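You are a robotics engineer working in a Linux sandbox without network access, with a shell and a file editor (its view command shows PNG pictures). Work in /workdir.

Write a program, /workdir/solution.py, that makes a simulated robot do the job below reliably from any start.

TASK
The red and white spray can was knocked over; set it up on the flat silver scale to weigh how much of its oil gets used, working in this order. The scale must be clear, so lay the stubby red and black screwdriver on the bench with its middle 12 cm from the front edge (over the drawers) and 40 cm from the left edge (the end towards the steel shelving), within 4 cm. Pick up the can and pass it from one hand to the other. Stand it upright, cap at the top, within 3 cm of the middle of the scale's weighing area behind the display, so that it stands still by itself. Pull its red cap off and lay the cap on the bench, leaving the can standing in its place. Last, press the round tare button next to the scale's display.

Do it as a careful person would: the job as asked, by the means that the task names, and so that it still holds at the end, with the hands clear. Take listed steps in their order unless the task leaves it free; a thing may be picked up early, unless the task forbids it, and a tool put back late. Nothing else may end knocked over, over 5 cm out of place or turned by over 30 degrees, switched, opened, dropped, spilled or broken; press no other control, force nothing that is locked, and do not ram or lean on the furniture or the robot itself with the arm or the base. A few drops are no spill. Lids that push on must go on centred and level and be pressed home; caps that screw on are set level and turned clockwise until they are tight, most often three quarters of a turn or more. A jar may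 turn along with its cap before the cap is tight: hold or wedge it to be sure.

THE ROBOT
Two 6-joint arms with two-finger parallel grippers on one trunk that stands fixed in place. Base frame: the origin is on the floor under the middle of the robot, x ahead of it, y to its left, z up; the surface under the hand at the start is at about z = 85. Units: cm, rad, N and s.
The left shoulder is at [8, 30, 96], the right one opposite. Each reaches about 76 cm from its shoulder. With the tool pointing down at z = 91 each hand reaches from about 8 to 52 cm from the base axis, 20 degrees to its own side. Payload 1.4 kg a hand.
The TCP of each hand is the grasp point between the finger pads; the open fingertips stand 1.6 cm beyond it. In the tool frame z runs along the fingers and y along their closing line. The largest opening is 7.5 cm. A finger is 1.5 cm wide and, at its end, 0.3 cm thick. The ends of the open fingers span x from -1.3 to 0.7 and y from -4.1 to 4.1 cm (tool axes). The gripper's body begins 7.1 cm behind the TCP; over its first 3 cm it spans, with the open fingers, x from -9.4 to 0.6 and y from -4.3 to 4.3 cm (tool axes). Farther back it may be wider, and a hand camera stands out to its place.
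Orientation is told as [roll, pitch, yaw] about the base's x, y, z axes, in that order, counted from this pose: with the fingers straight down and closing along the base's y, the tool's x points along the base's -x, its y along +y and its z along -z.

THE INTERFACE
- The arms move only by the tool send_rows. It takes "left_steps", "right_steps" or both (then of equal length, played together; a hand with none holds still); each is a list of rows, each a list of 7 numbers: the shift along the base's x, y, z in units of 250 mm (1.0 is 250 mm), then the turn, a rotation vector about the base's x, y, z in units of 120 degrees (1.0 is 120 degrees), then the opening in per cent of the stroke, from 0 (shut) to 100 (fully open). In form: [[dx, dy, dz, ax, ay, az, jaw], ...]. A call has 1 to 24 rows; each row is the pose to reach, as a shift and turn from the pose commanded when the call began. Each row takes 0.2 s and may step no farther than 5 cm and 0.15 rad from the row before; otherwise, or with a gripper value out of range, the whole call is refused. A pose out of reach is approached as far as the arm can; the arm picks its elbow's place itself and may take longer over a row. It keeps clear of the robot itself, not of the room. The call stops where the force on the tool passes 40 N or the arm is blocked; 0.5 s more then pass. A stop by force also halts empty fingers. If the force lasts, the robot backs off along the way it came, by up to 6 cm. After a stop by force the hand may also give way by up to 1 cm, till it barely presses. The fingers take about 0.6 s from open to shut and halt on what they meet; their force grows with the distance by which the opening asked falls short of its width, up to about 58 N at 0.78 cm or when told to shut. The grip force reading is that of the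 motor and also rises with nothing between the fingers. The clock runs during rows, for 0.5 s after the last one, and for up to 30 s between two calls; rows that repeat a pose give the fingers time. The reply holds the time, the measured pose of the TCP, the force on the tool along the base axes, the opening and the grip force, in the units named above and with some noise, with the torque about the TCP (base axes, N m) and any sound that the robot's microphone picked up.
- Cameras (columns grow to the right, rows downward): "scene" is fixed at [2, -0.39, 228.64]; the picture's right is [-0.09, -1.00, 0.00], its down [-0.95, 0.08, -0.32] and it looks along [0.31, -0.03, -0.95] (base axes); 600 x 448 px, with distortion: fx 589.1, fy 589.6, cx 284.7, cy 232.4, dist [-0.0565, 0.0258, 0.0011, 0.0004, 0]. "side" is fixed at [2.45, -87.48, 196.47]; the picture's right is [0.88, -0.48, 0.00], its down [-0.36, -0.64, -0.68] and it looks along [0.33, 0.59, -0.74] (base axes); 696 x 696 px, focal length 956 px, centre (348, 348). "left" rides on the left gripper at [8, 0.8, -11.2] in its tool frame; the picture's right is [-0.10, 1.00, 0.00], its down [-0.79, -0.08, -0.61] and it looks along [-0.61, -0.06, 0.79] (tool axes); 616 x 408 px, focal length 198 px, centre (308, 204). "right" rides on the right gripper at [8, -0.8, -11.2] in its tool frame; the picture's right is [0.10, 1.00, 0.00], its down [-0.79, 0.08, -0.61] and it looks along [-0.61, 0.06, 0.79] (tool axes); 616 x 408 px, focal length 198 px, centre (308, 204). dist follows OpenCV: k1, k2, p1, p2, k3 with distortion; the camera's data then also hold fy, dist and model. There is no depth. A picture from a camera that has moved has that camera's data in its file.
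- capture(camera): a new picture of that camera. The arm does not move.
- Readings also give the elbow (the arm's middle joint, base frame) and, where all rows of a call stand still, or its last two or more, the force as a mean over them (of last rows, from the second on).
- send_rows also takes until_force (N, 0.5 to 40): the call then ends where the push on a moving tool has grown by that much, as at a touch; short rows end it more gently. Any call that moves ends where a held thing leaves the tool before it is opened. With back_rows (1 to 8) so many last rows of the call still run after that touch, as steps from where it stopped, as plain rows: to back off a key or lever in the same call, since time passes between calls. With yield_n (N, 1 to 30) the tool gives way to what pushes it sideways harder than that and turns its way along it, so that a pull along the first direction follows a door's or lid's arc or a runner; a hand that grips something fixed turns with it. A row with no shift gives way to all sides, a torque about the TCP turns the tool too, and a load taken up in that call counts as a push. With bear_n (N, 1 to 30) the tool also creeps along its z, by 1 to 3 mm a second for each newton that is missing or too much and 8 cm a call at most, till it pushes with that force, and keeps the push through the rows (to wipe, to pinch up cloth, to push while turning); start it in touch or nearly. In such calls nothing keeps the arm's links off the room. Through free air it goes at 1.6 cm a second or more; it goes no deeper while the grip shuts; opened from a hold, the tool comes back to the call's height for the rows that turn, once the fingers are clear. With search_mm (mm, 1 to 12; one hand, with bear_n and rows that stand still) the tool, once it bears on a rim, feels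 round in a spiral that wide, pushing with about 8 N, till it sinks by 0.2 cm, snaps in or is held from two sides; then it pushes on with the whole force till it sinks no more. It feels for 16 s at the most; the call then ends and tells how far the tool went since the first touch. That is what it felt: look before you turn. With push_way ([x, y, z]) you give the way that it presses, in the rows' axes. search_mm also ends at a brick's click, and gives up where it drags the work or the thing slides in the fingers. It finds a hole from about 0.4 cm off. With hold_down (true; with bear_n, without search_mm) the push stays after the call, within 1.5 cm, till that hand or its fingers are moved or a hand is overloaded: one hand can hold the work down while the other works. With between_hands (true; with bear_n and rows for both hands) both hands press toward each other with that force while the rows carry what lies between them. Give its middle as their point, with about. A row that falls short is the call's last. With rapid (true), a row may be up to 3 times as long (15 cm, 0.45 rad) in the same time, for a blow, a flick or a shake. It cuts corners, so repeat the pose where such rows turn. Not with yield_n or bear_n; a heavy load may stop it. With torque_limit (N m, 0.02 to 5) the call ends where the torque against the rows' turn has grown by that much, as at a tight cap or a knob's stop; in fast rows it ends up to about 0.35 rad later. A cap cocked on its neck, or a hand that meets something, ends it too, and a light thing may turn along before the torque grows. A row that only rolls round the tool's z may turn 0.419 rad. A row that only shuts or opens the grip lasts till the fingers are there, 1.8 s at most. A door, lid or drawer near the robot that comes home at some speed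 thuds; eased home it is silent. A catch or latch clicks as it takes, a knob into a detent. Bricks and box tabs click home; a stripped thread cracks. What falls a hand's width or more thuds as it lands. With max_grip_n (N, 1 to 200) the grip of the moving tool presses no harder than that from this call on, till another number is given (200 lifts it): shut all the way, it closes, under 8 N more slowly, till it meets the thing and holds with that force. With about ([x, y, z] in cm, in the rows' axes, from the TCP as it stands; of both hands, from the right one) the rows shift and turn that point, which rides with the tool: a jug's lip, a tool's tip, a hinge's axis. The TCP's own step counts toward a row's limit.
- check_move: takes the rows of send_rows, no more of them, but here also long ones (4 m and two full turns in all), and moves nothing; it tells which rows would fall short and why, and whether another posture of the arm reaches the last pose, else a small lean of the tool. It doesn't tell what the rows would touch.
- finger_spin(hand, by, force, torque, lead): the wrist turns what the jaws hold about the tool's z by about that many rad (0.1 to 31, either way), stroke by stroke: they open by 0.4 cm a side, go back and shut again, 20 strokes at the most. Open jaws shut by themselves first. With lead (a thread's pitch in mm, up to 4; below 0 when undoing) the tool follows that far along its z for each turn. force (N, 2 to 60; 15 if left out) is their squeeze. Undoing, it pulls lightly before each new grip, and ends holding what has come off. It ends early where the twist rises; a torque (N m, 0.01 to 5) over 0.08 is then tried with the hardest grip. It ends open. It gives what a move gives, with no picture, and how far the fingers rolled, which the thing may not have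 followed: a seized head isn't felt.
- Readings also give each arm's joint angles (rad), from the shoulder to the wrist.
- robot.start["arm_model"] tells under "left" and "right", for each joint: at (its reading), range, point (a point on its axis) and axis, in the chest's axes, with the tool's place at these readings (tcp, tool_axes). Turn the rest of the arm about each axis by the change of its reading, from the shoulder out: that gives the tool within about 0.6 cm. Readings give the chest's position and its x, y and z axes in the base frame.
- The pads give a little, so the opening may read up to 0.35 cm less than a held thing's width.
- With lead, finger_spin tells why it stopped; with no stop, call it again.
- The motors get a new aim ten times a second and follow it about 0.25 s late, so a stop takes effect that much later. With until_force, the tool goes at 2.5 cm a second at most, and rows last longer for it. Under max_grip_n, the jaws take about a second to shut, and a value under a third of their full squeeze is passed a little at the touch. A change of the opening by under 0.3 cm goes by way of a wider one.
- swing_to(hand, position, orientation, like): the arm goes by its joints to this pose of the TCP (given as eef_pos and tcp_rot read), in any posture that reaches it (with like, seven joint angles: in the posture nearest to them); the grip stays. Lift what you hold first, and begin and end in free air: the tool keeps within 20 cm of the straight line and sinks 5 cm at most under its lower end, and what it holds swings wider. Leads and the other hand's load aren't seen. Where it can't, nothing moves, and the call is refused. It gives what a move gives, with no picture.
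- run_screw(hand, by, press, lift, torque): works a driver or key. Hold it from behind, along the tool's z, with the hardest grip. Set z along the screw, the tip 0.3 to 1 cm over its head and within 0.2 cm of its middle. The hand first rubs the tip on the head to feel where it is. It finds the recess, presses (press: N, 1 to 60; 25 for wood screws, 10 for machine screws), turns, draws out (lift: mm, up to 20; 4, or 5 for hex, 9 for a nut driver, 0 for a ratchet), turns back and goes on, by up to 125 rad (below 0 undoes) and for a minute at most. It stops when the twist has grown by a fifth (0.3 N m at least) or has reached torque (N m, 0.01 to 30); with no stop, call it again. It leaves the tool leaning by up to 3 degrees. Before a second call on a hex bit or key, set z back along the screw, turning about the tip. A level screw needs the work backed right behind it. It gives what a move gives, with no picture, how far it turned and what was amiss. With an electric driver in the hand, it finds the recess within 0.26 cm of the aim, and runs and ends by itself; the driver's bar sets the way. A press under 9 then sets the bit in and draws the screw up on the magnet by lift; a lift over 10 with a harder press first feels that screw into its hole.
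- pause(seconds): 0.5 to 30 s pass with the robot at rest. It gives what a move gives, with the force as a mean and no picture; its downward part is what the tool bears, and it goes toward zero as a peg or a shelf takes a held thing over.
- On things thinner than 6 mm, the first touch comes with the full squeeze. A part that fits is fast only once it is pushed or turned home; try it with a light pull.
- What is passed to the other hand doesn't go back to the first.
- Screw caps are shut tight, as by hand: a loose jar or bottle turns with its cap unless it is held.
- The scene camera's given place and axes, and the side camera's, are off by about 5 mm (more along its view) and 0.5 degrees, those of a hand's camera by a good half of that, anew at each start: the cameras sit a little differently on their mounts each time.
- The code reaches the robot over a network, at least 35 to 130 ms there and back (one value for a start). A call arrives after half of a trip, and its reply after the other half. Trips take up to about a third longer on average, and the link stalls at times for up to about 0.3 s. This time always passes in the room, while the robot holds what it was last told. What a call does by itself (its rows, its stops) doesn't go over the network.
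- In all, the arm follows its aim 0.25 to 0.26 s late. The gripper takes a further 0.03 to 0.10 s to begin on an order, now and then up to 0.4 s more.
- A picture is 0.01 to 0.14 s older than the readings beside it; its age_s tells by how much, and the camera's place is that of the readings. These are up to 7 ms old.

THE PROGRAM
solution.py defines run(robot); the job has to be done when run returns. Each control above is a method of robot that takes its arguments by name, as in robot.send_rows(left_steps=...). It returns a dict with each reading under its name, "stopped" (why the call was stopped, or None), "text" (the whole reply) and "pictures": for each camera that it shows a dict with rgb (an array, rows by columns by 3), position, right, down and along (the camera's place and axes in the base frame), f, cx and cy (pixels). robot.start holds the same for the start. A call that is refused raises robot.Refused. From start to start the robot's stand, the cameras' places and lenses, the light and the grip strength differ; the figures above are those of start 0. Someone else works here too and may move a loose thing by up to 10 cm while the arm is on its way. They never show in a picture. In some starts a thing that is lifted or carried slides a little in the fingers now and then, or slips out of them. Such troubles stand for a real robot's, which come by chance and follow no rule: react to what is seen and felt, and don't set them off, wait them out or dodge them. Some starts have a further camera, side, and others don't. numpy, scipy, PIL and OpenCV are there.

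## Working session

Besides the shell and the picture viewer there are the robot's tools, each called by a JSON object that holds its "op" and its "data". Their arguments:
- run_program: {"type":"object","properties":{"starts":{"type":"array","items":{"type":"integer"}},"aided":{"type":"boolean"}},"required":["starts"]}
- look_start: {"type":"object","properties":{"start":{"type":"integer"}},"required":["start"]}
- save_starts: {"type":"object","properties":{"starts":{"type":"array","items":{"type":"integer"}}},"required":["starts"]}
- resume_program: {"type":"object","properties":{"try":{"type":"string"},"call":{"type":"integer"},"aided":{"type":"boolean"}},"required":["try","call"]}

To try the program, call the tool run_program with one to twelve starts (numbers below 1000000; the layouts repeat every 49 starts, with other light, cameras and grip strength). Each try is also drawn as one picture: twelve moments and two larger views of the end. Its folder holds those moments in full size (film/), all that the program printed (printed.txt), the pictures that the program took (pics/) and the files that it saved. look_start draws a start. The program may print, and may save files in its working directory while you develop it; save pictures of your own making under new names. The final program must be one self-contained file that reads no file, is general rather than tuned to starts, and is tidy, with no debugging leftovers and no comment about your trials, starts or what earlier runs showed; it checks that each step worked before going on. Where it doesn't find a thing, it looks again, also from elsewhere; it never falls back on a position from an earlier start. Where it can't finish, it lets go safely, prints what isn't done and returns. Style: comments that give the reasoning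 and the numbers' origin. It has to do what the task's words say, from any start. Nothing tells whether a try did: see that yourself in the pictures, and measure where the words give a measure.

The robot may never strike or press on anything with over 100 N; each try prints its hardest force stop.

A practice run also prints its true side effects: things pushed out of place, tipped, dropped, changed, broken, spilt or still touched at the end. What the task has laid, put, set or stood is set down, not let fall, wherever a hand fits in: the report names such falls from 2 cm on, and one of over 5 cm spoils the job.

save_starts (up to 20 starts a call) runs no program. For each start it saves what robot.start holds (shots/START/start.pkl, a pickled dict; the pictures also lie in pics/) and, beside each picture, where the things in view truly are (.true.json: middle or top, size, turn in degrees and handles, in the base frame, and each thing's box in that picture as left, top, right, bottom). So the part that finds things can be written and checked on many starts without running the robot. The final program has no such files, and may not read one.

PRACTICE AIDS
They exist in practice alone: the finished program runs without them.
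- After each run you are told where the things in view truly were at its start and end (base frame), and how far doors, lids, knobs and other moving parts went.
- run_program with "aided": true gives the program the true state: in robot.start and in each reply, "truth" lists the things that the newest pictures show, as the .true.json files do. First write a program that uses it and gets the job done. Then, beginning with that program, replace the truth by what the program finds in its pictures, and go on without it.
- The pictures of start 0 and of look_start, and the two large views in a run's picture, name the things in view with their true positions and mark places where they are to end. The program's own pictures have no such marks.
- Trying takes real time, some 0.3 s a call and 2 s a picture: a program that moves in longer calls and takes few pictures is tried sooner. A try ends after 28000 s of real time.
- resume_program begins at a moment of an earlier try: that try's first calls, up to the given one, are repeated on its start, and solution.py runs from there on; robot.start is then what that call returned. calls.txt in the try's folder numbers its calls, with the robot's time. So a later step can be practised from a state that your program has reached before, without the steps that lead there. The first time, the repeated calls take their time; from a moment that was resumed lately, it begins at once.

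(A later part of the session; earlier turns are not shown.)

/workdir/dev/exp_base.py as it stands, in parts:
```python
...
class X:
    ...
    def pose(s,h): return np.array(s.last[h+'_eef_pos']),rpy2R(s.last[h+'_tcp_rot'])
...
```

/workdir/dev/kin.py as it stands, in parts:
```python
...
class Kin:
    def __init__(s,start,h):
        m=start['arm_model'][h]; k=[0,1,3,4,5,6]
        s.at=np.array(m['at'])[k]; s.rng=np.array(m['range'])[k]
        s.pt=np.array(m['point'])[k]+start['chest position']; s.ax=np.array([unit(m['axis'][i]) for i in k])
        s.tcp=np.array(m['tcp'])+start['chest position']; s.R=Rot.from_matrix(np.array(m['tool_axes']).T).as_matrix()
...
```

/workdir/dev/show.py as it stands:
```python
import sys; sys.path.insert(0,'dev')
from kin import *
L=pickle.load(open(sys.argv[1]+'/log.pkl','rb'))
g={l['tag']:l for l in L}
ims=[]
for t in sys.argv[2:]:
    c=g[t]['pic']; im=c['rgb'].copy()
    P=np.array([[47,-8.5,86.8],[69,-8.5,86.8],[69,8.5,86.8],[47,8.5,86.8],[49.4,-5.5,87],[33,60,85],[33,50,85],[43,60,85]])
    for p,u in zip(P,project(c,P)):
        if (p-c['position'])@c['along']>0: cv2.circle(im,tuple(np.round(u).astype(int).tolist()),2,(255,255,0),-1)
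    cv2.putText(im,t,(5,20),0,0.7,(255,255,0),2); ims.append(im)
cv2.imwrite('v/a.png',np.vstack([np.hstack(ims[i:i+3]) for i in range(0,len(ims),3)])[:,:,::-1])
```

View /workdir/v/a.png

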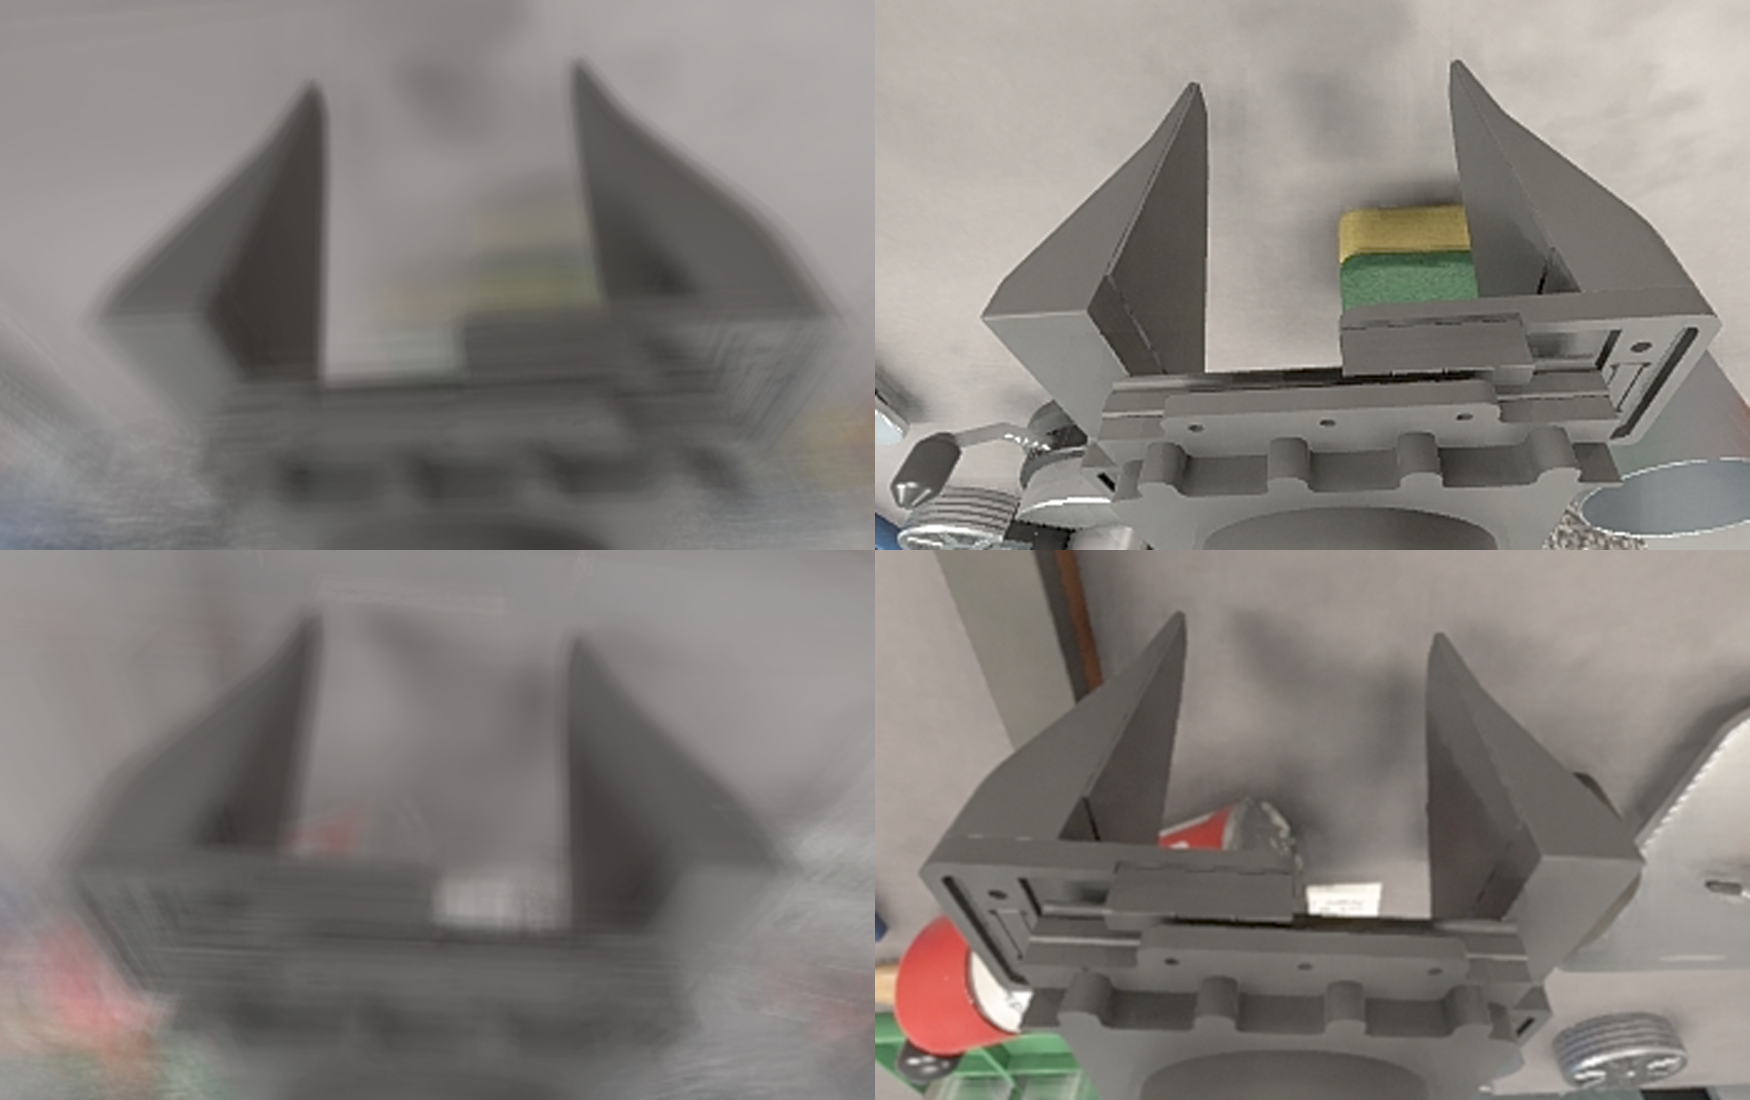

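```bash
cd /workdir; mkdir -p src; cat > src/a_geom.py <<'E'
"""Clear the scale, stand the spray can on it by way of a hand-over, uncap it and tare.

The scene camera says roughly where things are. Each grip is then aimed by the camera of the
hand that makes it, by fitting a model of the thing to its picture: the can leaves only 0.45 cm
a side between the open fingers, less than the arms' readings are off.

Lengths are in cm and angles in rad, unless a name or a comment says degrees. A pose is a 4 x 4
matrix in the base frame; most functions also take a stack of them, to rate many at once.
"""
import cv2
import numpy as np
from scipy.optimize import least_squares
from scipy.spatial.transform import Rotation

BENCH_Z = 85.0                      # given with the task
GOAL_FROM_FRONT, GOAL_FROM_LEFT = 12.0, 40.0

# Sizes of the things, measured in pictures. The scale's frame lies in the middle of its top,
# with x pointing away from the display.
SCALE_HALF = np.array([11.0, 8.5])
SCALE_HEIGHT = 1.8
PAN = np.array([1.8, 0.0, 0.0])     # middle of the area behind the display
DISPLAY = np.array([-8.6, 0.0, 0.0])
DISPLAY_HALF = np.array([1.2, 3.0])
TARE = np.array([-8.6, -5.5, 0.25])
TARE_RADIUS = 0.9
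# Round things have z along their axis, from the can's foot, the cap's rim or the handle's butt.
CAN_RADIUS, CAN_LENGTH = 3.3, 17.6
CAP_SEAT, CAP_LENGTH = 13.0, 4.6
NOZZLE_TOP = 16.2
DRIVER_RADIUS, DRIVER_LENGTH, HANDLE_MIDDLE = 1.7, 9.5, 2.3
CLUTTER_HEIGHT = 7.5                # the tape measure, the stamp and the chuck's lever are lower

STROKE = 7.5                        # largest opening of the jaws
UP = np.array([0.0, 0.0, 1.0])


class Trouble(Exception):
    """A step did not work; it may be tried again after a fresh look."""


# ---------------------------------------------------------------------------------- geometry

def unit(v):
    return v / np.maximum(np.linalg.norm(v, axis=-1, keepdims=True), 1e-9)


def shift(x=0.0, y=0.0, z=0.0):
    """The pose(s) that only shift."""
    offset = np.stack(np.broadcast_arrays(x, y, z), -1)
    T = np.tile(np.eye(4), offset.shape[:-1] + (1, 1))
    T[..., :3, 3] = offset
    return T


def turn(x=0.0, y=0.0, z=0.0):
    """The pose(s) that only turn, by this rotation vector."""
    vector = np.stack(np.broadcast_arrays(x, y, z), -1).astype(float)
    T = np.tile(np.eye(4), vector.shape[:-1] + (1, 1))
    T[..., :3, :3] = Rotation.from_rotvec(vector.reshape(-1, 3)).as_matrix().reshape(
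        vector.shape + (3,))
    return T


def place(T):
    return T[..., :3, 3]


def axis(T, i=2):
    return T[..., :3, i]


def moved(T, by):
    """T shifted along the base axes."""
    return shift(*np.moveaxis(np.asarray(by, float), -1, 0)) @ T


def turned(T, by):
    """T turned on the spot about the base axes."""
    out = turn(*np.moveaxis(np.asarray(by, float), -1, 0)) @ T
    out[..., :3, 3] = place(T)
    return out


def apply(T, points):
    """Points (n x 3) of the frame T, in the frame that T is given in."""
    return np.asarray(points, float) @ np.swapaxes(T[..., :3, :3], -1, -2) + T[..., None, :3, 3]


def at(T, point):
    return apply(T, [point])[..., 0, :]


def rotation_between(A, B):
    """The rotation vector about the base axes that turns A into B."""
    return Rotation.from_matrix(B[..., :3, :3] @ np.swapaxes(A[..., :3, :3], -1, -2)).as_rotvec()


def heading(v):
    return np.arctan2(v[..., 1], v[..., 0])


def lean(T):
    """Degrees between a thing's axis and the vertical."""
    return np.degrees(np.arccos(np.clip(T[..., 2, 2], -1, 1)))


def aim(azimuth, pitch, roll=0.0):
    """A tool that points along azimuth and pitch below the horizon, its camera underneath."""
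    return turn(z=azimuth) @ turn(y=np.pi / 2 + pitch) @ turn(z=roll)


def lying(azimuth):
    """A round thing with its axis level along azimuth and its x pointing down."""
    return aim(azimuth, 0.0)


def grid(*values):
    """Every combination of the values, as flat arrays."""
    return [g.ravel() for g in np.meshgrid(*values, indexing="ij")]


def degrees(first, last, step):
    return np.radians(np.arange(first, last + step / 2, step))


def ramp(x, low, high):
    return np.clip((x - low) / (high - low), 0, 1)


# -------------------------------------------------------------------------------- kinematics

# Link sizes and joint ranges as robot.start["arm_model"] gives them. The joints are counted so
# that both arms are alike: swivel, shoulder, elbow, wrist pitch, wrist yaw, roll.
SHOULDER_OUT, SHOULDER_Z = 2.0, 96.0
UPPER_ARM, FOREARM, ELBOW_BEND, WRIST_LINK = 26.39, 25.22, 0.240, 7.41
WRIST_TO_TCP = np.array([4.4, 0.0, 16.63])
JOINT_LOW = np.array([-2.58, -1.53, 0.03, -1.535, -1.535, -2.06])
JOINT_HIGH = np.array([2.58, 2.06, 3.05, 1.535, 1.535, 2.06])


def forward(root, q):
    """Tool pose(s) of the arm whose swivel axis stands at root."""
    swivel, shoulder, elbow, pitch, yaw, roll = np.moveaxis(q, -1, 0)
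    return (shift(*root, SHOULDER_Z) @ turn(z=swivel) @ shift(x=SHOULDER_OUT)
            @ turn(y=shoulder) @ shift(z=UPPER_ARM) @ turn(y=elbow - ELBOW_BEND) @ shift(z=FOREARM)
            @ turn(y=pitch + ELBOW_BEND) @ shift(z=WRIST_LINK) @ turn(x=yaw) @ turn(z=roll)
            @ shift(*WRIST_TO_TCP))


def inverse(root, T):
    """Joint angles for tool pose(s), and the cm to spare (below 0: out of reach)."""
    wrist = at(T, -WRIST_TO_TCP) - [*root, SHOULDER_Z]
    swivel = heading(wrist)
    local = turn(z=-swivel) @ T
    slope = np.arctan2(local[..., 0, 2], local[..., 2, 2]) % (2 * np.pi)
    yaw = -np.arcsin(np.clip(local[..., 1, 2], -1, 1))
    roll = np.arctan2(local[..., 1, 0], local[..., 1, 1])
    out = np.hypot(wrist[..., 0], wrist[..., 1]) - SHOULDER_OUT - WRIST_LINK * np.sin(slope)
    up = wrist[..., 2] - WRIST_LINK * np.cos(slope)
    span = np.hypot(out, up)
    bend = np.arccos(np.clip(
        (span ** 2 - UPPER_ARM ** 2 - FOREARM ** 2) / (2 * UPPER_ARM * FOREARM), -1, 1))
    shoulder = np.arctan2(out, up) - np.arctan2(
        FOREARM * np.sin(bend), UPPER_ARM + FOREARM * np.cos(bend))
    elbow = bend + ELBOW_BEND
    q = np.stack([swivel, shoulder, elbow, slope - shoulder - elbow, yaw, roll], -1)
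    # A joint's last rad counts as 10 cm, about the lever that a wrist joint has.
    spare = np.minimum(10 * np.minimum(q - JOINT_LOW, JOINT_HIGH - q).min(-1),
                       UPPER_ARM + FOREARM - span)
    return q, spare


def joint_axes(q):
    """Columns: the four directions that the joints turn about (three of them are parallel)."""
    link = turn(z=q[..., 0]) @ turn(y=q[..., 1:4].sum(-1))
    return np.stack([np.broadcast_to(UP, axis(link).shape), axis(link, 1), axis(link, 0),
                     axis(link @ turn(x=q[..., 4]))], -1)


def hand_points(opening=STROKE):
    """Corners of the fingers, the body and the camera in the tool frame.

    From the given sizes and from pictures of the hand: a finger is a wedge, straight on the
    camera's side, that widens and thickens towards its root."""
    half = opening / 2
    one_side = np.array([
        [0.7, half + 0.3, 1.6], [-0.9, half + 0.3, 1.6], [0.7, half + 1.1, -2.0],
        [-4.2, half + 1.1, -2.0], [0.7, half + 2.9, -4.5], [0.7, half + 2.9, -6.6],
        [-9.4, half + 2.9, -5.5], [0.6, 4.3, -9.0], [-9.4, 4.3, -9.0], [-1.5, 2.9, -20.0],
        [4.0, 1.0, -12.5], [10.3, 1.8, -12.0], [8.9, 1.8, -10.5], [8.8, 1.8, -13.5]])
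    return np.vstack([one_side, one_side * [1, -1, 1]])

E
cat > dev/reach.py <<'E'
exec(open('src/a_geom.py').read())
np.set_printoptions(precision=2,suppress=True,linewidth=200)
L,R=(6,30),(6,-30); D=np.degrees
for o in ([0,0,0],[5,-5,0],[0,-10,0],[-5,-5,0],[0,-5,0]):
    o=np.array(o,float); print('stand',o)
    # screwdriver
    az,p,r=grid(degrees(-100,100,5),degrees(35,90,5),degrees(-40,40,5)); A=aim(az,p,r)
    T=moved(A@shift(0.1,0,-0.7),o+[57.8,2.4,88.45])
    low=apply(T,hand_points(5.5))[...,2]; rise=np.maximum(0,87.1-low[:,[0,1,2,3,4,5,14,15,16,17,18,19]].min(1)); T=moved(T,rise[:,None]*UP)
    cam=low[:,[11,12,25,26]].min(1)+rise-86.8
    skew=D(np.arcsin(abs(axis(T,1)[:,1])))
    for root in (L,R):
        sp=np.minimum(inverse(root,T)[1],inverse(root,moved(T@shift(z=-4),3*UP))[1])
        c=(skew/15)**2+(rise/.3)**2+((90-D(p))/40)**2+100*(sp<.7)+100*(cam<1.5); i=c.argmin()
        print(' sd',root,'az,p,r',D([az[i],p[i],r[i]]),'skew %.0f rise %.2f cam %.1f spare %.1f c %.1f'%(skew[i],rise[i],cam[i],sp[i],c[i]))
    can=moved(lying(np.radians(-60)),o+[55.35,-25.6,88.3])
    ar,p=grid(degrees(-30,30,2.5),degrees(-40,-15,2.5))
    T=can@shift(z=5.6)@aim(ar,p)
    low=apply(T,hand_points())[...,2].min(1)-85
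    sp=np.minimum(inverse(R,T)[1],inverse(R,T@shift(z=-8))[1])
    c=(D(ar)/10)**2+((D(p)+25)/8)**2+100*(sp<.7); i=c.argmin()
    print(' can around,p',D([ar[i],p[i]]),'low %.2f spare %.1f'%(low[i],sp[i]),'cam',apply(T[i],hand_points())[[11,12,25,26]].min(0)-o)
    for root,h,ps in((L,10.3,(5,10,15)),(L,8,(10,15)),(R,15.6,(15,25,35,40)),(R,20.6,(15,25,35,40))):
        s=''
        for p in ps:
            az=degrees(-110,110,5); T=moved(aim(az,np.radians(p)),o+[59.8,0,86.8+h]); ok=D(az[inverse(root,T)[1]>.7]).round()
            s+=f' p{p}: '+(f'{ok.min():.0f}..{ok.max():.0f}' if len(ok) else '-')
        print('  upright',root,h,s)
E
python3 dev/reach.py
```

```text
stand [0. 0. 0.]
 sd (6, 30) az,p,r [-40.  90. -40.] skew nan rise 0.00 cam 12.9 spare -13.6 c nan
 sd (6, -30) az,p,r [-40.  90. -40.] skew nan rise 0.00 cam 12.9 spare -15.7 c nan
 can around,p [  2.5 -25. ] low 1.38 spare 1.2 cam [ 49.14 -20.65  93.97]
  upright (6, 30) 10.3  p5: -95..35 p10: -90..35 p15: -90..30
  upright (6, 30) 8  p10: -90..35 p15: -90..30
  upright (6, -30) 15.6  p15: -25..85 p25: -15..75 p35: 0..55 p40: 25..35
  upright (6, -30) 20.6  p15: -20..75 p25: -5..65 p35: - p40: -
stand [ 5. -5.  0.]
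 sd (6, 30) az,p,r [-40.  90. -40.] skew nan rise 0.00 cam 12.9 spare -19.9 c nan
 sd (6, -30) az,p,r [-40.  90. -40.] skew nan rise 0.00 cam 12.9 spare -17.7 c nan
 can around,p [  7.5 -30. ] low 1.05 spare 0.9 cam [ 48.55 -20.42  92.67]
  upright (6, 30) 10.3  p5: -80..15 p10: -75..15 p15: -70..10
  upright (6, 30) 8  p10: -75..15 p15: -70..10
  upright (6, -30) 15.6  p15: -25..70 p25: -15..60 p35: 15..30 p40: -
  upright (6, -30) 20.6  p15: -20..65 p25: 0..45 p35: - p40: -
stand [  0. -10.   0.]
 sd (6, 30) az,p,r [-40.  90. -40.] skew nan rise 0.00 cam 12.9 spare -18.2 c nan
 sd (6, -30) az,p,r [-40.  90. -40.] skew nan rise 0.00 cam 12.9 spare -11.6 c nan
 can around,p [  2.5 -25. ] low 1.38 spare 1.6 cam [ 49.14 -20.65  93.97]
  upright (6, 30) 10.3  p5: -90..15 p10: -85..10 p15: -80..10
  upright (6, 30) 8  p10: -85..15 p15: -85..10
  upright (6, -30) 15.6  p15: -40..80 p25: -35..75 p35: -25..65 p40: -15..60
  upright (6, -30) 20.6  p15: -35..80 p25: -25..70 p35: -10..55 p40: 5..40
stand [-5. -5.  0.]
 sd (6, 30) az,p,r [-40.  90. -40.] skew nan rise 0.00 cam 12.9 spare -11.8 c nan
 sd (6, -30) az,p,r [-40.  90. -40.] skew nan rise 0.00 cam 12.9 spare -9.4 c nan
 can around,p [  0. -25.] low 1.55 spare 3.5 cam [ 49.39 -20.52  94.05]
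  upright (6, 30) 10.3  p5: -105..30 p10: -100..30 p15: -95..25
  upright (6, 30) 8  p10: -100..30 p15: -100..25
  upright (6, -30) 15.6  p15: -40..90 p25: -35..90 p35: -25..80 p40: -20..75
  upright (6, -30) 20.6  p15: -35..90 p25: -25..80 p35: -15..70 p40: -5..60
stand [ 0. -5.  0.]
 sd (6, 30) az,p,r [-40.  90. -40.] skew nan rise 0.00 cam 12.9 spare -15.8 c nan
 sd (6, -30) az,p,r [-40.  90. -40.] skew nan rise 0.00 cam 12.9 spare -13.5 c nan
 can around,p [  2.5 -25. ] low 1.38 spare 1.6 cam [ 49.14 -20.65  93.97]
  upright (6, 30) 10.3  p5: -95..30 p10: -90..25 p15: -85..20
  upright (6, 30) 8  p10: -90..25 p15: -85..20
  upright (6, -30) 15.6  p15: -35..85 p25: -25..75 p35: -15..65 p40: -5..55
  upright (6, -30) 20.6  p15: -30..80 p25: -15..65 p35: 5..45 p40: -/workdir/dev/reach.py:11: RuntimeWarning: invalid value encountered in arcsin
  skew=D(np.arcsin(abs(axis(T,1)[:,1])))
```

```bash
cd /workdir; sed -i 's/skew=D(np.arcsin(abs(axis(T,1)\[:,1\])))/skew=D(np.arcsin(abs(axis(T,1)[:,1]).clip(0,1)))/' dev/reach.py; python3 dev/reach.py | grep " sd"
cat > dev/e4.py <<'E'
import pickle
np.set_printoptions(precision=2,suppress=True,linewidth=200)
DOWN=turn(y=np.pi)
class A:
    def __init__(s,robot,h,sh):
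        s.r=robot; s.h=h; s.sh=sh; s.root=(6,30 if h=='left' else -30); s.jaw=100
    def pose(s):
        l=s.sh['last']; r=l[s.h+'_tcp_rot']
        return shift(*l[s.h+'_eef_pos'])@turn(z=r[2])@turn(y=r[1])@turn(x=r[0])@DOWN
    def send(s,path,tag='',hold=1,**kw):
        path=list(path); path+=path[-1:]*hold; T0=s.pose(); T00=T0
        for i in range(0,len(path),24):
            P=np.array(path[i:i+24])
            rows=np.c_[(place(P)-place(T0))/25,rotation_between(T0,P)/np.radians(120),np.full(len(P),s.jaw)]
            l=s.sh['last']=s.r.send_rows(**{s.h+'_steps':rows.tolist()},**kw); T0=P[-1]
            ex=[x for x in l['text'].split('\n') if not x.startswith(('left_','right_','chest','clock','left joints','right joints'))]
            if l['stopped']: break
        T=s.pose()
        print(s.h[0],tag,'err',place(T)-place(path[-1]),np.degrees(rotation_between(path[-1],T)).round(1),'F',l[s.h+'_wrist_force'],'w',l[s.h+'_grip_width'],l[s.h+'_gripper_force'],l['stopped'] or '',ex or '')
    def go(s,T,step=2.,tag='go',**kw):
        T0=s.pose(); d=place(T)-place(T0); w=rotation_between(T0,T)
        n=int(max(np.linalg.norm(d)/step,np.linalg.norm(w)/.1))+1; t=np.arange(1,n+1)[:,None]/n
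        s.send(moved(turned(T0,t*w),t*d),tag,**kw)
    def travel(s,T):
        q0=inverse(s.root,s.pose())[0]; q1,sp=inverse(s.root,T)
        for n in range(2,200):
            t=np.linspace(0,1,n+1)[:,None]; P=forward(s.root,q0+t*(q1-q0))
            if np.linalg.norm(np.diff(place(P),axis=0),axis=1).max()<3.5 and np.linalg.norm(rotation_between(P[:-1],P[1:]),axis=1).max()<.13: break
        s.send(P[1:],'travel sp %.1f'%sp)
    def settle(s,T,n=3):
        for i in range(n): s.go(T,tag=' settle')
    def grip(s,j,**kw):
        s.jaw=j; s.send([s.pose()],'grip',hold=2,**kw)
def run(robot):
    sh={'last':robot.start}; L=A(robot,'left',sh); R=A(robot,'right',sh); log=[]; rad=np.radians
    def snap(tag,*cams):
        for c in cams:
            r=robot.capture(camera=c)
            log.append(dict(tag=tag+c[:2],cam=c,pic=dict(r['pictures'][c]),truth=r['truth'],last={k:v for k,v in sh['last'].items() if k not in('pictures','truth')}))
        print('SNAP',tag,[(t['name'][-3:],t['centre'],t['tilt']) for t in r['truth'] if t['name'] in('lid','penetrating oil can')])
    R.go(moved(R.pose(),[4,0,10])); L.go(moved(L.pose(),[0,0,12]))
    can=moved(lying(rad(-60)),[55.35,-25.6,88.3]); G=moved(can@shift(z=5.6)@aim(rad(2.5),rad(-25)),[-.35,0,.1])
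    R.travel(G@shift(z=-12)); R.go(G@shift(z=-7)); R.settle(G@shift(z=-7)); snap('pre','right')
    R.go(G,1.); R.settle(G,2); snap('at','right'); R.grip(0); snap('held','right','side')
    R.go(G@shift(z=-12)); snap('lift','right','side')
    C=shift(46,0,97)@turn(x=rad(-22)); GR=C@shift(z=5.6)@aim(rad(70),rad(-25)); GL=moved(C@shift(z=10.4)@aim(rad(-70),rad(12)),[.6,-.3,-.1])
    R.travel(GR); R.settle(GR,2); L.travel(GL@shift(z=-9)); L.settle(GL@shift(z=-9)); snap('hpre','left','right','side')
    L.go(GL,1.); L.settle(GL,2); snap('hat','left','side'); L.grip(0); R.grip(100); R.go(GR@shift(z=-9),1.5); snap('taken','left','right','side')
    R.travel(moved(aim(rad(0),rad(50)),[38,-35,104]))
    P=moved(aim(rad(-75),rad(12)),[59.8,0,86.8+10.4])
    L.travel(moved(P,[0,0,8])); L.go(moved(P,[0,0,2])); L.settle(moved(P,[0,0,2]),2); snap('over','left','scene','side')
    for i in range(7): L.go(moved(L.pose(),[0,0,-.5]),tag='down %.2f'%place(L.pose())[2])
    L.grip(100); snap('open','side'); L.go(L.pose()@shift(z=-7),1.); snap('stand','left','scene','side')
    tr={t['name']:np.array(t.get('centre',0)) for t in log[-1]['truth']}; c=tr['penetrating oil can']*[1,1,0]+[0,0,86.8]
    H=moved(aim(rad(-75),rad(12)),c+[.25,-.2,7.7])@shift(z=-.4)
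    L.go(H@shift(z=-7)); L.settle(H@shift(z=-7),2); snap('re','left'); L.go(H,1.); L.settle(H,2); L.grip(0)
    K=moved(aim(rad(60),rad(25)),c+[-.3,0,16])
    R.travel(K@shift(z=-12)); R.go(K@shift(z=-8)); R.settle(K@shift(z=-8),2); snap('cpre','right','side'); R.go(K,1.); R.settle(K,2); snap('cat','right','left','scene','side'); R.grip(0)
    for i in range(10):
        R.go(moved(R.pose(),[0,0,.7]),tag='pull %.2f left %.2f %s'%(place(R.pose())[2],place(L.pose())[2],sh['last']['left_wrist_force'])); snap('p%d'%i,'side')
    snap('off','right','left','scene')
    pickle.dump(log,open('log.pkl','wb'))
E
cat src/a_geom.py dev/e4.py > solution.py
```

```text
 sd (6, 30) az,p,r [-80.  45.   5.] skew 6 rise 0.04 cam 3.2 spare 0.7 c 1.5
 sd (6, -30) az,p,r [80. 40. -5.] skew 7 rise 0.04 cam 1.8 spare 1.2 c 1.8
 sd (6, 30) az,p,r [-60.  40.  10.] skew 23 rise 0.24 cam 2.0 spare 1.1 c 4.6
 sd (6, -30) az,p,r [ 70.  40. -10.] skew 13 rise 0.24 cam 2.0 spare 0.8 c 3.0
 sd (6, 30) az,p,r [-75.  40.   5.] skew 12 rise 0.04 cam 1.8 spare 0.8 c 2.2
 sd (6, -30) az,p,r [80. 45. -5.] skew 6 rise 0.04 cam 3.2 spare 1.4 c 1.5
 sd (6, 30) az,p,r [-80.  55.  10.] skew 2 rise 0.14 cam 5.7 spare 0.8 c 1.0
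 sd (6, -30) az,p,r [ 80.  60. -10.] skew 1 rise 0.09 cam 6.8 spare 0.9 c 0.7
 sd (6, 30) az,p,r [-80.  40.   5.] skew 7 rise 0.04 cam 1.8 spare 1.2 c 1.8
 sd (6, -30) az,p,r [80. 45. -5.] skew 6 rise 0.04 cam 3.2 spare 0.7 c 1.5
```

{"op": "run_program", "data": {"starts": [0], "aided": true}}

```text
start 0: the program ran to its end; ended at 95 s after 105 calls; force stops 0; side effects: lubricant can is still touched; lubricant can/cap is still touched; picture: runs/006_start0/film.png
truly, at the start (base frame, cm): stubby screwdriver middle [57.8, 0.0, 88.4], turned -90.0 degrees; loading bench top [63.5, -2.5, 85.0], turned -90.0 degrees; penetrating oil can middle [59.4, -32.6, 88.3], turned -150.0 degrees; parts scale pan top [59.8, 0.0, 86.8], turned -90.0 degrees; parts scale tare button middle [49.4, -5.5, 86.9], slid to -0.0 (shut 0.0, open 0.2); oilstone middle [46.2, -33.2, 86.2], turned -1.0 degrees; sponge middle [55.0, 40.0, 86.6]; tool drawer middle [50.1, 26.0, 72.1], slid to 0.0 (shut 0.0, open 38.0); clamp drawer middle [50.1, -31.0, 72.1], slid to 0.0 (shut 0.0, open 38.0); tape measure middle [54.0, -15.0, 88.3], turned -90.0 degrees; chuck lever middle [63.9, 15.1, 89.6], turned to 90.3 degrees (shut 0.0, open 100.0); aluminium offcut middle [66.0, 48.9, 85.8], turned -90.0 degrees; left chuck jaw middle [71.8, 24.8, 91.1], slid to 0.79 (shut 0.0, open 1.0); aluminium offcut middle [64.2, 52.0, 86.1], turned -90.0 degrees; scrap tin middle [66.0, 51.0, 88.0], turned -90.0 degrees; lid middle [62.9, -38.9, 88.3], turned -150.0 degrees
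truly, at the end (base frame, cm): stubby screwdriver middle [57.3, 0.0, 88.4], turned -85.0 degrees; penetrating oil can middle [62.5, 0.3, 95.1], turned 64.0 degrees; parts scale pan top [59.8, 0.0, 86.8], turned -90.0 degrees; parts scale tare button middle [49.4, -5.5, 86.9], slid to -0.0 (shut 0.0, open 0.2); lid middle [62.8, 0.4, 102.3], turned 65.0 degrees; parts scale middle [58.0, 0.0, 85.9], turned -90.0 degrees; chuck lever middle [63.9, 15.1, 89.6], turned to 90.3 degrees (shut 0.0, open 100.0); tape measure middle [54.0, -15.0, 88.3], turned -90.0 degrees; round aluminium slug middle [80.8, -9.6, 87.0], turned -90.0 degrees; round aluminium slug middle [74.0, 21.0, 91.7], turned -87.0 degrees; spoked aluminium wheel middle [85.5, 4.0, 86.4], turned -80.0 degrees; round aluminium slug middle [80.8, -17.0, 87.0], turned -40.0 degrees; rear chuck jaw middle [78.4, 21.0, 91.1], slid to 0.79 (shut 0.0, open 1.0); left chuck jaw middle [71.8, 24.8, 91.1], slid to 0.79 (shut 0.0, open 1.0); job card middle [65.5, -26.0, 85.1], turned -86.0 degrees; round aluminium slug middle [88.2, -9.6, 87.0], turned 60.0 degrees
truly, parts that move: parts scale tare button slides from 0 (shut) to 2 (open) mm: -0 at the start, -0 to -0 on the way, -0 at the end; tool drawer slides from 0 (shut) to 380 (open) mm: 0 at the start, 0 to 0 on the way, 0 at the end; clamp drawer slides from 0 (shut) to 380 (open) mm: 0 at the start, 0 to 0 on the way, 0 at the end; chuck lever turns from 0 (shut) to 100 (open) degrees: 90.3 at the start, 90.3 to 90.3 on the way, 90.3 at the end; left chuck jaw slides from 0 (shut) to 10 (open) mm: 7.9 at the start, 7.9 to 7.9 on the way, 7.9 at the end; right chuck jaw slides from 0 (shut) to 10 (open) mm: 7.9 at the start, 7.9 to 7.9 on the way,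 7.9 at the end; rear chuck jaw slides from 0 (shut) to 10 (open) mm: 7.9 at the start, 7.9 to 7.9 on the way, 7.9 at the end
.8] w 6.5 58.2  
SNAP p0 [('can', [63.0, 0.8, 94.9], 0), ('lid', [63.1, 0.8, 102.1], 0)]
r pull 102.48 left 94.45 [-3.8, 1.0, 0.7] err [ 0.04  0.   -0.6 ] [-0.4  0.5  0.1] F [9.4, 3.1, 0.4] w 6.5 57.9  
SNAP p1 [('can', [63.0, 0.8, 94.9], 1), ('lid', [63.1, 0.8, 102.1], 1)]
r pull 102.58 left 94.47 [-2.0, 0.7, 0.3] err [-0.02 -0.04 -0.7 ] [-0.4  0.5 -0.2] F [-7.0, -3.2, -3.7] w 6.5 58.0  
SNAP p2 [('can', [63.0, 0.7, 94.9], 1), ('lid', [63.1, 0.8, 102.2], 1)]
r pull 102.58 left 94.48 [-2.6, 0.7, 0.7] err [-0.01 -0.02 -0.62] [-0.7  0.7 -0. ] F [-6.0, -2.3, -4.2] w 6.5 57.9  
SNAP p3 [('can', [62.9, 0.7, 95.0], 2), ('lid', [63.1, 0.8, 102.2], 2)]
r pull 102.66 left 94.51 [-2.6, 0.6, 0.7] err [-0.09 -0.12 -0.68] [-0.6  0.7 -0.2] F [-3.7, -1.4, -4.0] w 6.5 57.3  
SNAP p4 [('can', [62.8, 0.6, 95.0], 2), ('lid', [63.1, 0.7, 102.2], 2)]
r pull 102.68 left 94.55 [-2.1, 0.8, 0.2] err [-0.04 -0.03 -0.74] [-0.2  0.3 -0. ] F [-4.5, -2.3, -4.5] w 6.5 58.1  ['right hand out of reach, approached as far as the arm can: row 1 (row 1: the arm is stretched; short by 0.7 cm and 0.0 rad)']
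SNAP p5 [('can', [62.7, 0.6, 95.0], 2), ('lid', [63.0, 0.7, 102.2], 3)]
r pull 102.64 left 94.56 [-1.4, 0.7, 0.9] err [-0.04 -0.07 -0.69] [-0.1  0.1 -0.1] F [-4.2, -1.4, -3.0] w 6.5 57.9  ['right hand out of reach, approached as far as the arm can: row 1 (row 1: the arm is stretched; short by 0.6 cm and 0.0 rad)']
SNAP p6 [('can', [62.7, 0.5, 95.0], 3), ('lid', [63.0, 0.7, 102.2], 3)]
r pull 102.65 left 94.57 [-2.5, -0.8, 0.8] err [-0.09 -0.07 -0.66] [-0.2  0.2 -0.2] F [-1.0, -1.5, -2.5] w 6.47 57.4  ['right hand out of reach, approached as far as the arm can: row 1 (row 1: the arm is stretched; short by 0.4 cm and 0.0 rad)']
SNAP p7 [('can', [62.7, 0.4, 95.0], 3), ('lid', [63.0, 0.6, 102.2], 3)]
r pull 102.69 left 94.56 [-2.5, 0.3, 0.6] err [-0.12 -0.16 -0.65] [-0.4  0.3 -0.2] F [-0.5, -1.0, -5.1] w 6.47 58.0  ['right hand out of reach, approached as far as the arm can: row 1 (row 1: the arm is stretched; short by 0.5 cm and 0.0 rad)']
SNAP p8 [('can', [62.5, 0.3, 95.1], 3), ('lid', [62.8, 0.4, 102.3], 3)]
r pull 102.74 left 94.59 [-1.5, -0.1, 2.1] err [ 0.    0.   -0.67] [ 0.1 -0.1  0. ] F [-1.6, -0.7, -5.8] w 6.47 57.7  ['right hand out of reach, approached as far as the arm can: row 1 (row 1: the arm is stretched; short by 0.4 cm and 0.0 rad)']
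SNAP p9 [('can', [62.5, 0.3, 95.1], 3), ('lid', [62.8, 0.4, 102.3], 3)]
SNAP off [('can', [62.5, 0.3, 95.1], 3), ('lid', [62.8, 0.4, 102.3], 3)]
```

```bash
cd /workdir; head -66 runs/006_start0/printed.txt | cut -c1-170; sed -i 's/^    for p,u in zip(P,project(c,P)):/    for p,u in []:/; s/ims.append(im)/ims.append(im if im.shape[0]==408 else cv2.resize(im[150:420,190:598],(616,408)))/' dev/show.py; python3 dev/show.py runs/006_start0 preri heldri hprele hatle hatsi overle standle cpreri catri catle catsi oversi
```

```text
r go err [-0.13 -0.07  0.03] [-0.  -0.4  0. ] F [-2.9, 1.1, -2.3] w 7.48 0.1  
l go err [-0.07  0.02 -0.12] [-0.   0.1  0.1] F [-1.7, 0.6, -1.3] w 7.51 0.1  
r travel sp -0.5 err [-0.14 -0.14  0.18] [ 0.5 -0.3  0.3] F [-7.3, -1.8, -2.3] w 7.48 0.0  
r go err [0.24 0.44 0.04] [ 0.2  0.3 -0.3] F [-0.6, -0.2, 0.0] w 7.48 0.0  
r  settle err [-0.15  0.05 -1.27] [-0.1  1.6  0.2] F [7.4, 2.4, 1.2] w 7.48 0.1  
r  settle err [ 0.08 -0.    0.01] [-0.1 -0.1  0.1] F [2.0, 1.8, -0.8] w 7.48 0.0  
r  settle err [ 0.09 -0.01  0.19] [-0.1 -0.3  0.1] F [5.1, 2.0, -0.4] w 7.48 0.0  
SNAP pre [('can', [59.4, -32.6, 88.3], 90), ('lid', [62.9, -38.9, 88.3], 90)]
r go err [ 0.06 -0.04  1.55] [-0.4 -1.9 -0.5] F [-1.0, 0.6, 2.1] w 7.48 0.0  
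r  settle err [-0.06 -0.06 -0.39] [ 0.1  0.4 -0.1] F [-9.4, 0.3, -2.0] w 7.48 0.2  
r  settle err [ 0.14 -0.06 -0.12] [0.  0.1 0.3] F [7.4, 0.6, 1.2] w 7.48 0.1  
SNAP at [('can', [59.3, -32.7, 88.3], 90), ('lid', [62.9, -38.9, 88.3], 90)]
r grip err [ 0.02  0.02 -0.06] [ 0.   0.1 -0. ] F [-3.0, -1.1, -0.8] w 6.53 58.1  
SNAP held [('can', [59.2, -32.8, 88.3], 90), ('lid', [62.8, -39.0, 88.3], 90)]
r go err [-0.53 -0.11 -1.49] [0.5 2.5 0.4] F [3.8, -0.3, -2.0] w 6.53 58.2  
SNAP lift [('can', [55.6, -28.8, 97.7], 92), ('lid', [59.2, -35.0, 97.5], 92)]
r travel sp 4.9 err [ 0.49 -0.33 -1.79] [-0.6  6.6  1.1] F [4.1, 0.0, -5.5] w 6.53 58.1  
r  settle err [-0.12  0.15 -0.  ] [-0.6 -0.   0.6] F [4.3, 1.9, -4.9] w 6.53 57.9  
r  settle err [-0.04  0.07  0.29] [-0.1 -0.9  0.4] F [1.6, 1.1, -3.5] w 6.53 58.7  
l travel sp 1.5 err [ 0.39  0.12 -0.34] [-0.   0.4  0.7] F [4.4, 0.1, -1.3] w 7.51 0.1  
l  settle err [0.02 0.03 0.17] [-0.1 -0.4  0. ] F [3.0, -0.5, -0.8] w 7.51 0.1  
l  settle err [-0.11 -0.06  0.18] [-0.1 -0.2 -0.4] F [0.8, -0.4, 0.8] w 7.51 0.1  
l  settle err [-0.13 -0.06  0.05] [-0.1  0.2 -0.4] F [1.3, 1.2, -0.1] w 7.51 0.1  
SNAP hpre [('can', [45.1, 2.7, 105.0], 21), ('lid', [44.8, 5.2, 111.8], 21)]
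l go err [-0.7   0.    0.11] [ 0.4  0.  -1. ] F [-4.8, 2.6, 0.0] w 7.51 0.0  
l  settle err [-0.26 -0.16  0.15] [ 0.1 -0.3 -1. ] F [-5.7, 1.8, 0.6] w 7.51 0.1  
l  settle err [-0.18 -0.16  0.14] [ 0.2 -0.6 -0.6] F [-4.4, 2.3, 0.1] w 7.51 0.1  
SNAP hat [('can', [46.1, 2.1, 105.1], 20), ('lid', [45.9, 4.6, 111.9], 20)]
l grip err [-0.18 -0.13  0.02] [-0.1  0.1 -0.6] F [-4.5, 2.2, 0.5] w 6.57 58.1  
r grip err [-0.25  0.14  1.31] [ 1.4 -3.4  1.2] F [2.8, 0.1, -2.8] w 7.49 0.1  
r go err [-0.47  0.51  1.35] [ 1.1 -2.   1.2] F [2.6, 0.9, -2.4] w 7.49 0.0  
SNAP taken [('can', [46.8, 2.2, 103.5], 19), ('lid', [47.0, 4.5, 110.3], 19)]
r travel sp 7.4 err [ 0.08  0.15 -0.28] [0.8 0.5 0.3] F [0.5, 0.9, -0.8] w 7.49 0.1  
l travel sp 4.1 err [ 0.3   0.59 -1.09] [0.3 1.1 1.9] F [-6.4, 2.1, 0.6] w 6.57 57.3  
l go err [0.13 0.11 0.95] [-0.3 -1.  -0. ] F [-1.1, 1.9, -0.7] w 6.57 57.7  
l  settle err [0.12 0.03 0.94] [-0.8 -1.6 -0.3] F [4.2, 0.2, 2.0] w 6.57 57.9  
l  settle err [ 0.12 -0.01  0.87] [-0.7 -1.6 -0.3] F [-4.5, 2.6, -0.1] w 6.57 58.0  
SNAP over [('can', [60.2, -0.2, 98.0], 3), ('lid', [59.9, -0.5, 105.2], 3)]
l down 100.07 err [ 0.01 -0.02  0.48] [ 0.  -0.  -0.2] F [-2.7, 1.6, 1.8] w 6.57 57.9  
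l down 100.05 err [ 0.11 -0.05  0.54] [-0.2 -0.7 -0.1] F [-0.1, 1.5, 3.3] w 6.57 57.2  
l down 100.09 err [ 0.07 -0.08  0.47] [-0.3 -0.9 -0.1] F [-0.8, 1.0, 5.3] w 6.57 57.6  
l down 100.06 err [ 0.11 -0.07  0.51] [-0.5 -1.1 -0.1] F [-1.1, 0.8, 3.9] w 6.57 57.9  
l down 100.07 err [ 0.28 -0.04  0.49] [-0.3 -1.5 -0. ] F [-0.2, -0.4, 3.7] w 6.56 57.6  
l down 100.06 err [ 0.18 -0.03  0.41] [-0.2 -1.4 -0.1] F [1.3, 0.1, 3.2] w 6.56 57.6  
l down 99.97 err [ 0.31 -0.05  0.23] [-0.2 -1.5  0.2] F [1.4, -0.4, 4.6] w 6.56 57.1  
l grip err [-0.36  0.16 -1.1 ] [0.7 2.3 0.3] F [-1.3, 1.5, 2.8] w 7.51 0.0  
SNAP open [('can', [62.1, -1.1, 95.4], 12), ('lid', [60.6, -1.3, 102.4], 12)]
l go err [-0.59 -0.56 -3.15] [ 1.1  5.  -0.4] F [5.9, -2.0, -1.6] w 7.51 0.0  
SNAP stand [('can', [62.9, 0.8, 94.9], 0), ('lid', [62.9, 0.8, 102.1], 0)]
l go err [-0.38  0.15  1.  ] [-0.2 -0.6  0.1] F [-7.0, -0.4, -0.2] w 7.51 0.0  
l  settle err [-0.04  0.06 -0.15] [ 0.2  0.3 -0.3] F [-5.7, 0.1, -0.6] w 7.51 0.0  
l  settle err [ 0.29 -0.01  0.26] [-0.2 -0.9  0. ] F [1.0, -0.6, 1.8] w 7.51 0.0  
SNAP re [('can', [62.9, 0.8, 94.9], 0), ('lid', [62.9, 0.8, 102.1], 0)]
l go err [-0.24  0.25 -0.07] [-0.2  0.3 -0.4] F [-4.0, 2.2, 1.0] w 7.51 0.0  
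l  settle err [ 0.22 -0.03  0.24] [-0.1 -0.4  0.2] F [1.9, 0.3, 1.2] w 7.51 0.1  
l  settle err [ 0.02  0.01 -0.17] [0.2 0.2 0. ] F [2.0, 0.6, -0.4] w 7.51 0.1  
l grip err [-0.01 -0.02  0.01] [-0.1  0.2  0. ] F [-1.4, 0.9, 0.9] w 6.52 58.0  
r travel sp 5.3 err [-0.61 -0.48  0.27] [-0.   0.3 -0.8] F [-2.0, -0.8, -1.8] w 7.49 0.0  
r go err [-0.    0.04  0.08] [ 0.2 -0.6  0.7] F [-5.8, -1.7, -2.1] w 7.49 0.1  
r  settle err [0.21 0.08 0.18] [ 0.2 -0.5  0.2] F [-10.8, -3.4, -5.1] w 7.49 0.1  
r  settle err [0.3  0.03 0.13] [-0.1 -0.5 -0.1] F [3.1, -0.5, 2.4] w 7.49 0.1  
SNAP cpre [('can', [63.2, 0.9, 94.9], 0), ('lid', [63.2, 0.9, 102.1], 0)]
r go err [-0.12 -0.11  0.26] [-0.  -0.5 -0.1] F [-7.6, -3.9, -2.3] w 7.49 0.1  
r  settle err [ 0.1   0.   -0.04] [-0.2  0.1 -0. ] F [-8.5, -3.8, -2.8] w 7.49 0.1  
r  settle err [-0.02  0.04 -0.39] [-0.1  0.8 -0.1] F [2.5, -0.6, 0.6] w 7.49 0.0  
SNAP cat [('can', [63.2, 0.9, 94.9], 0), ('lid', [63.2, 0.9, 102.1], 0)]
```

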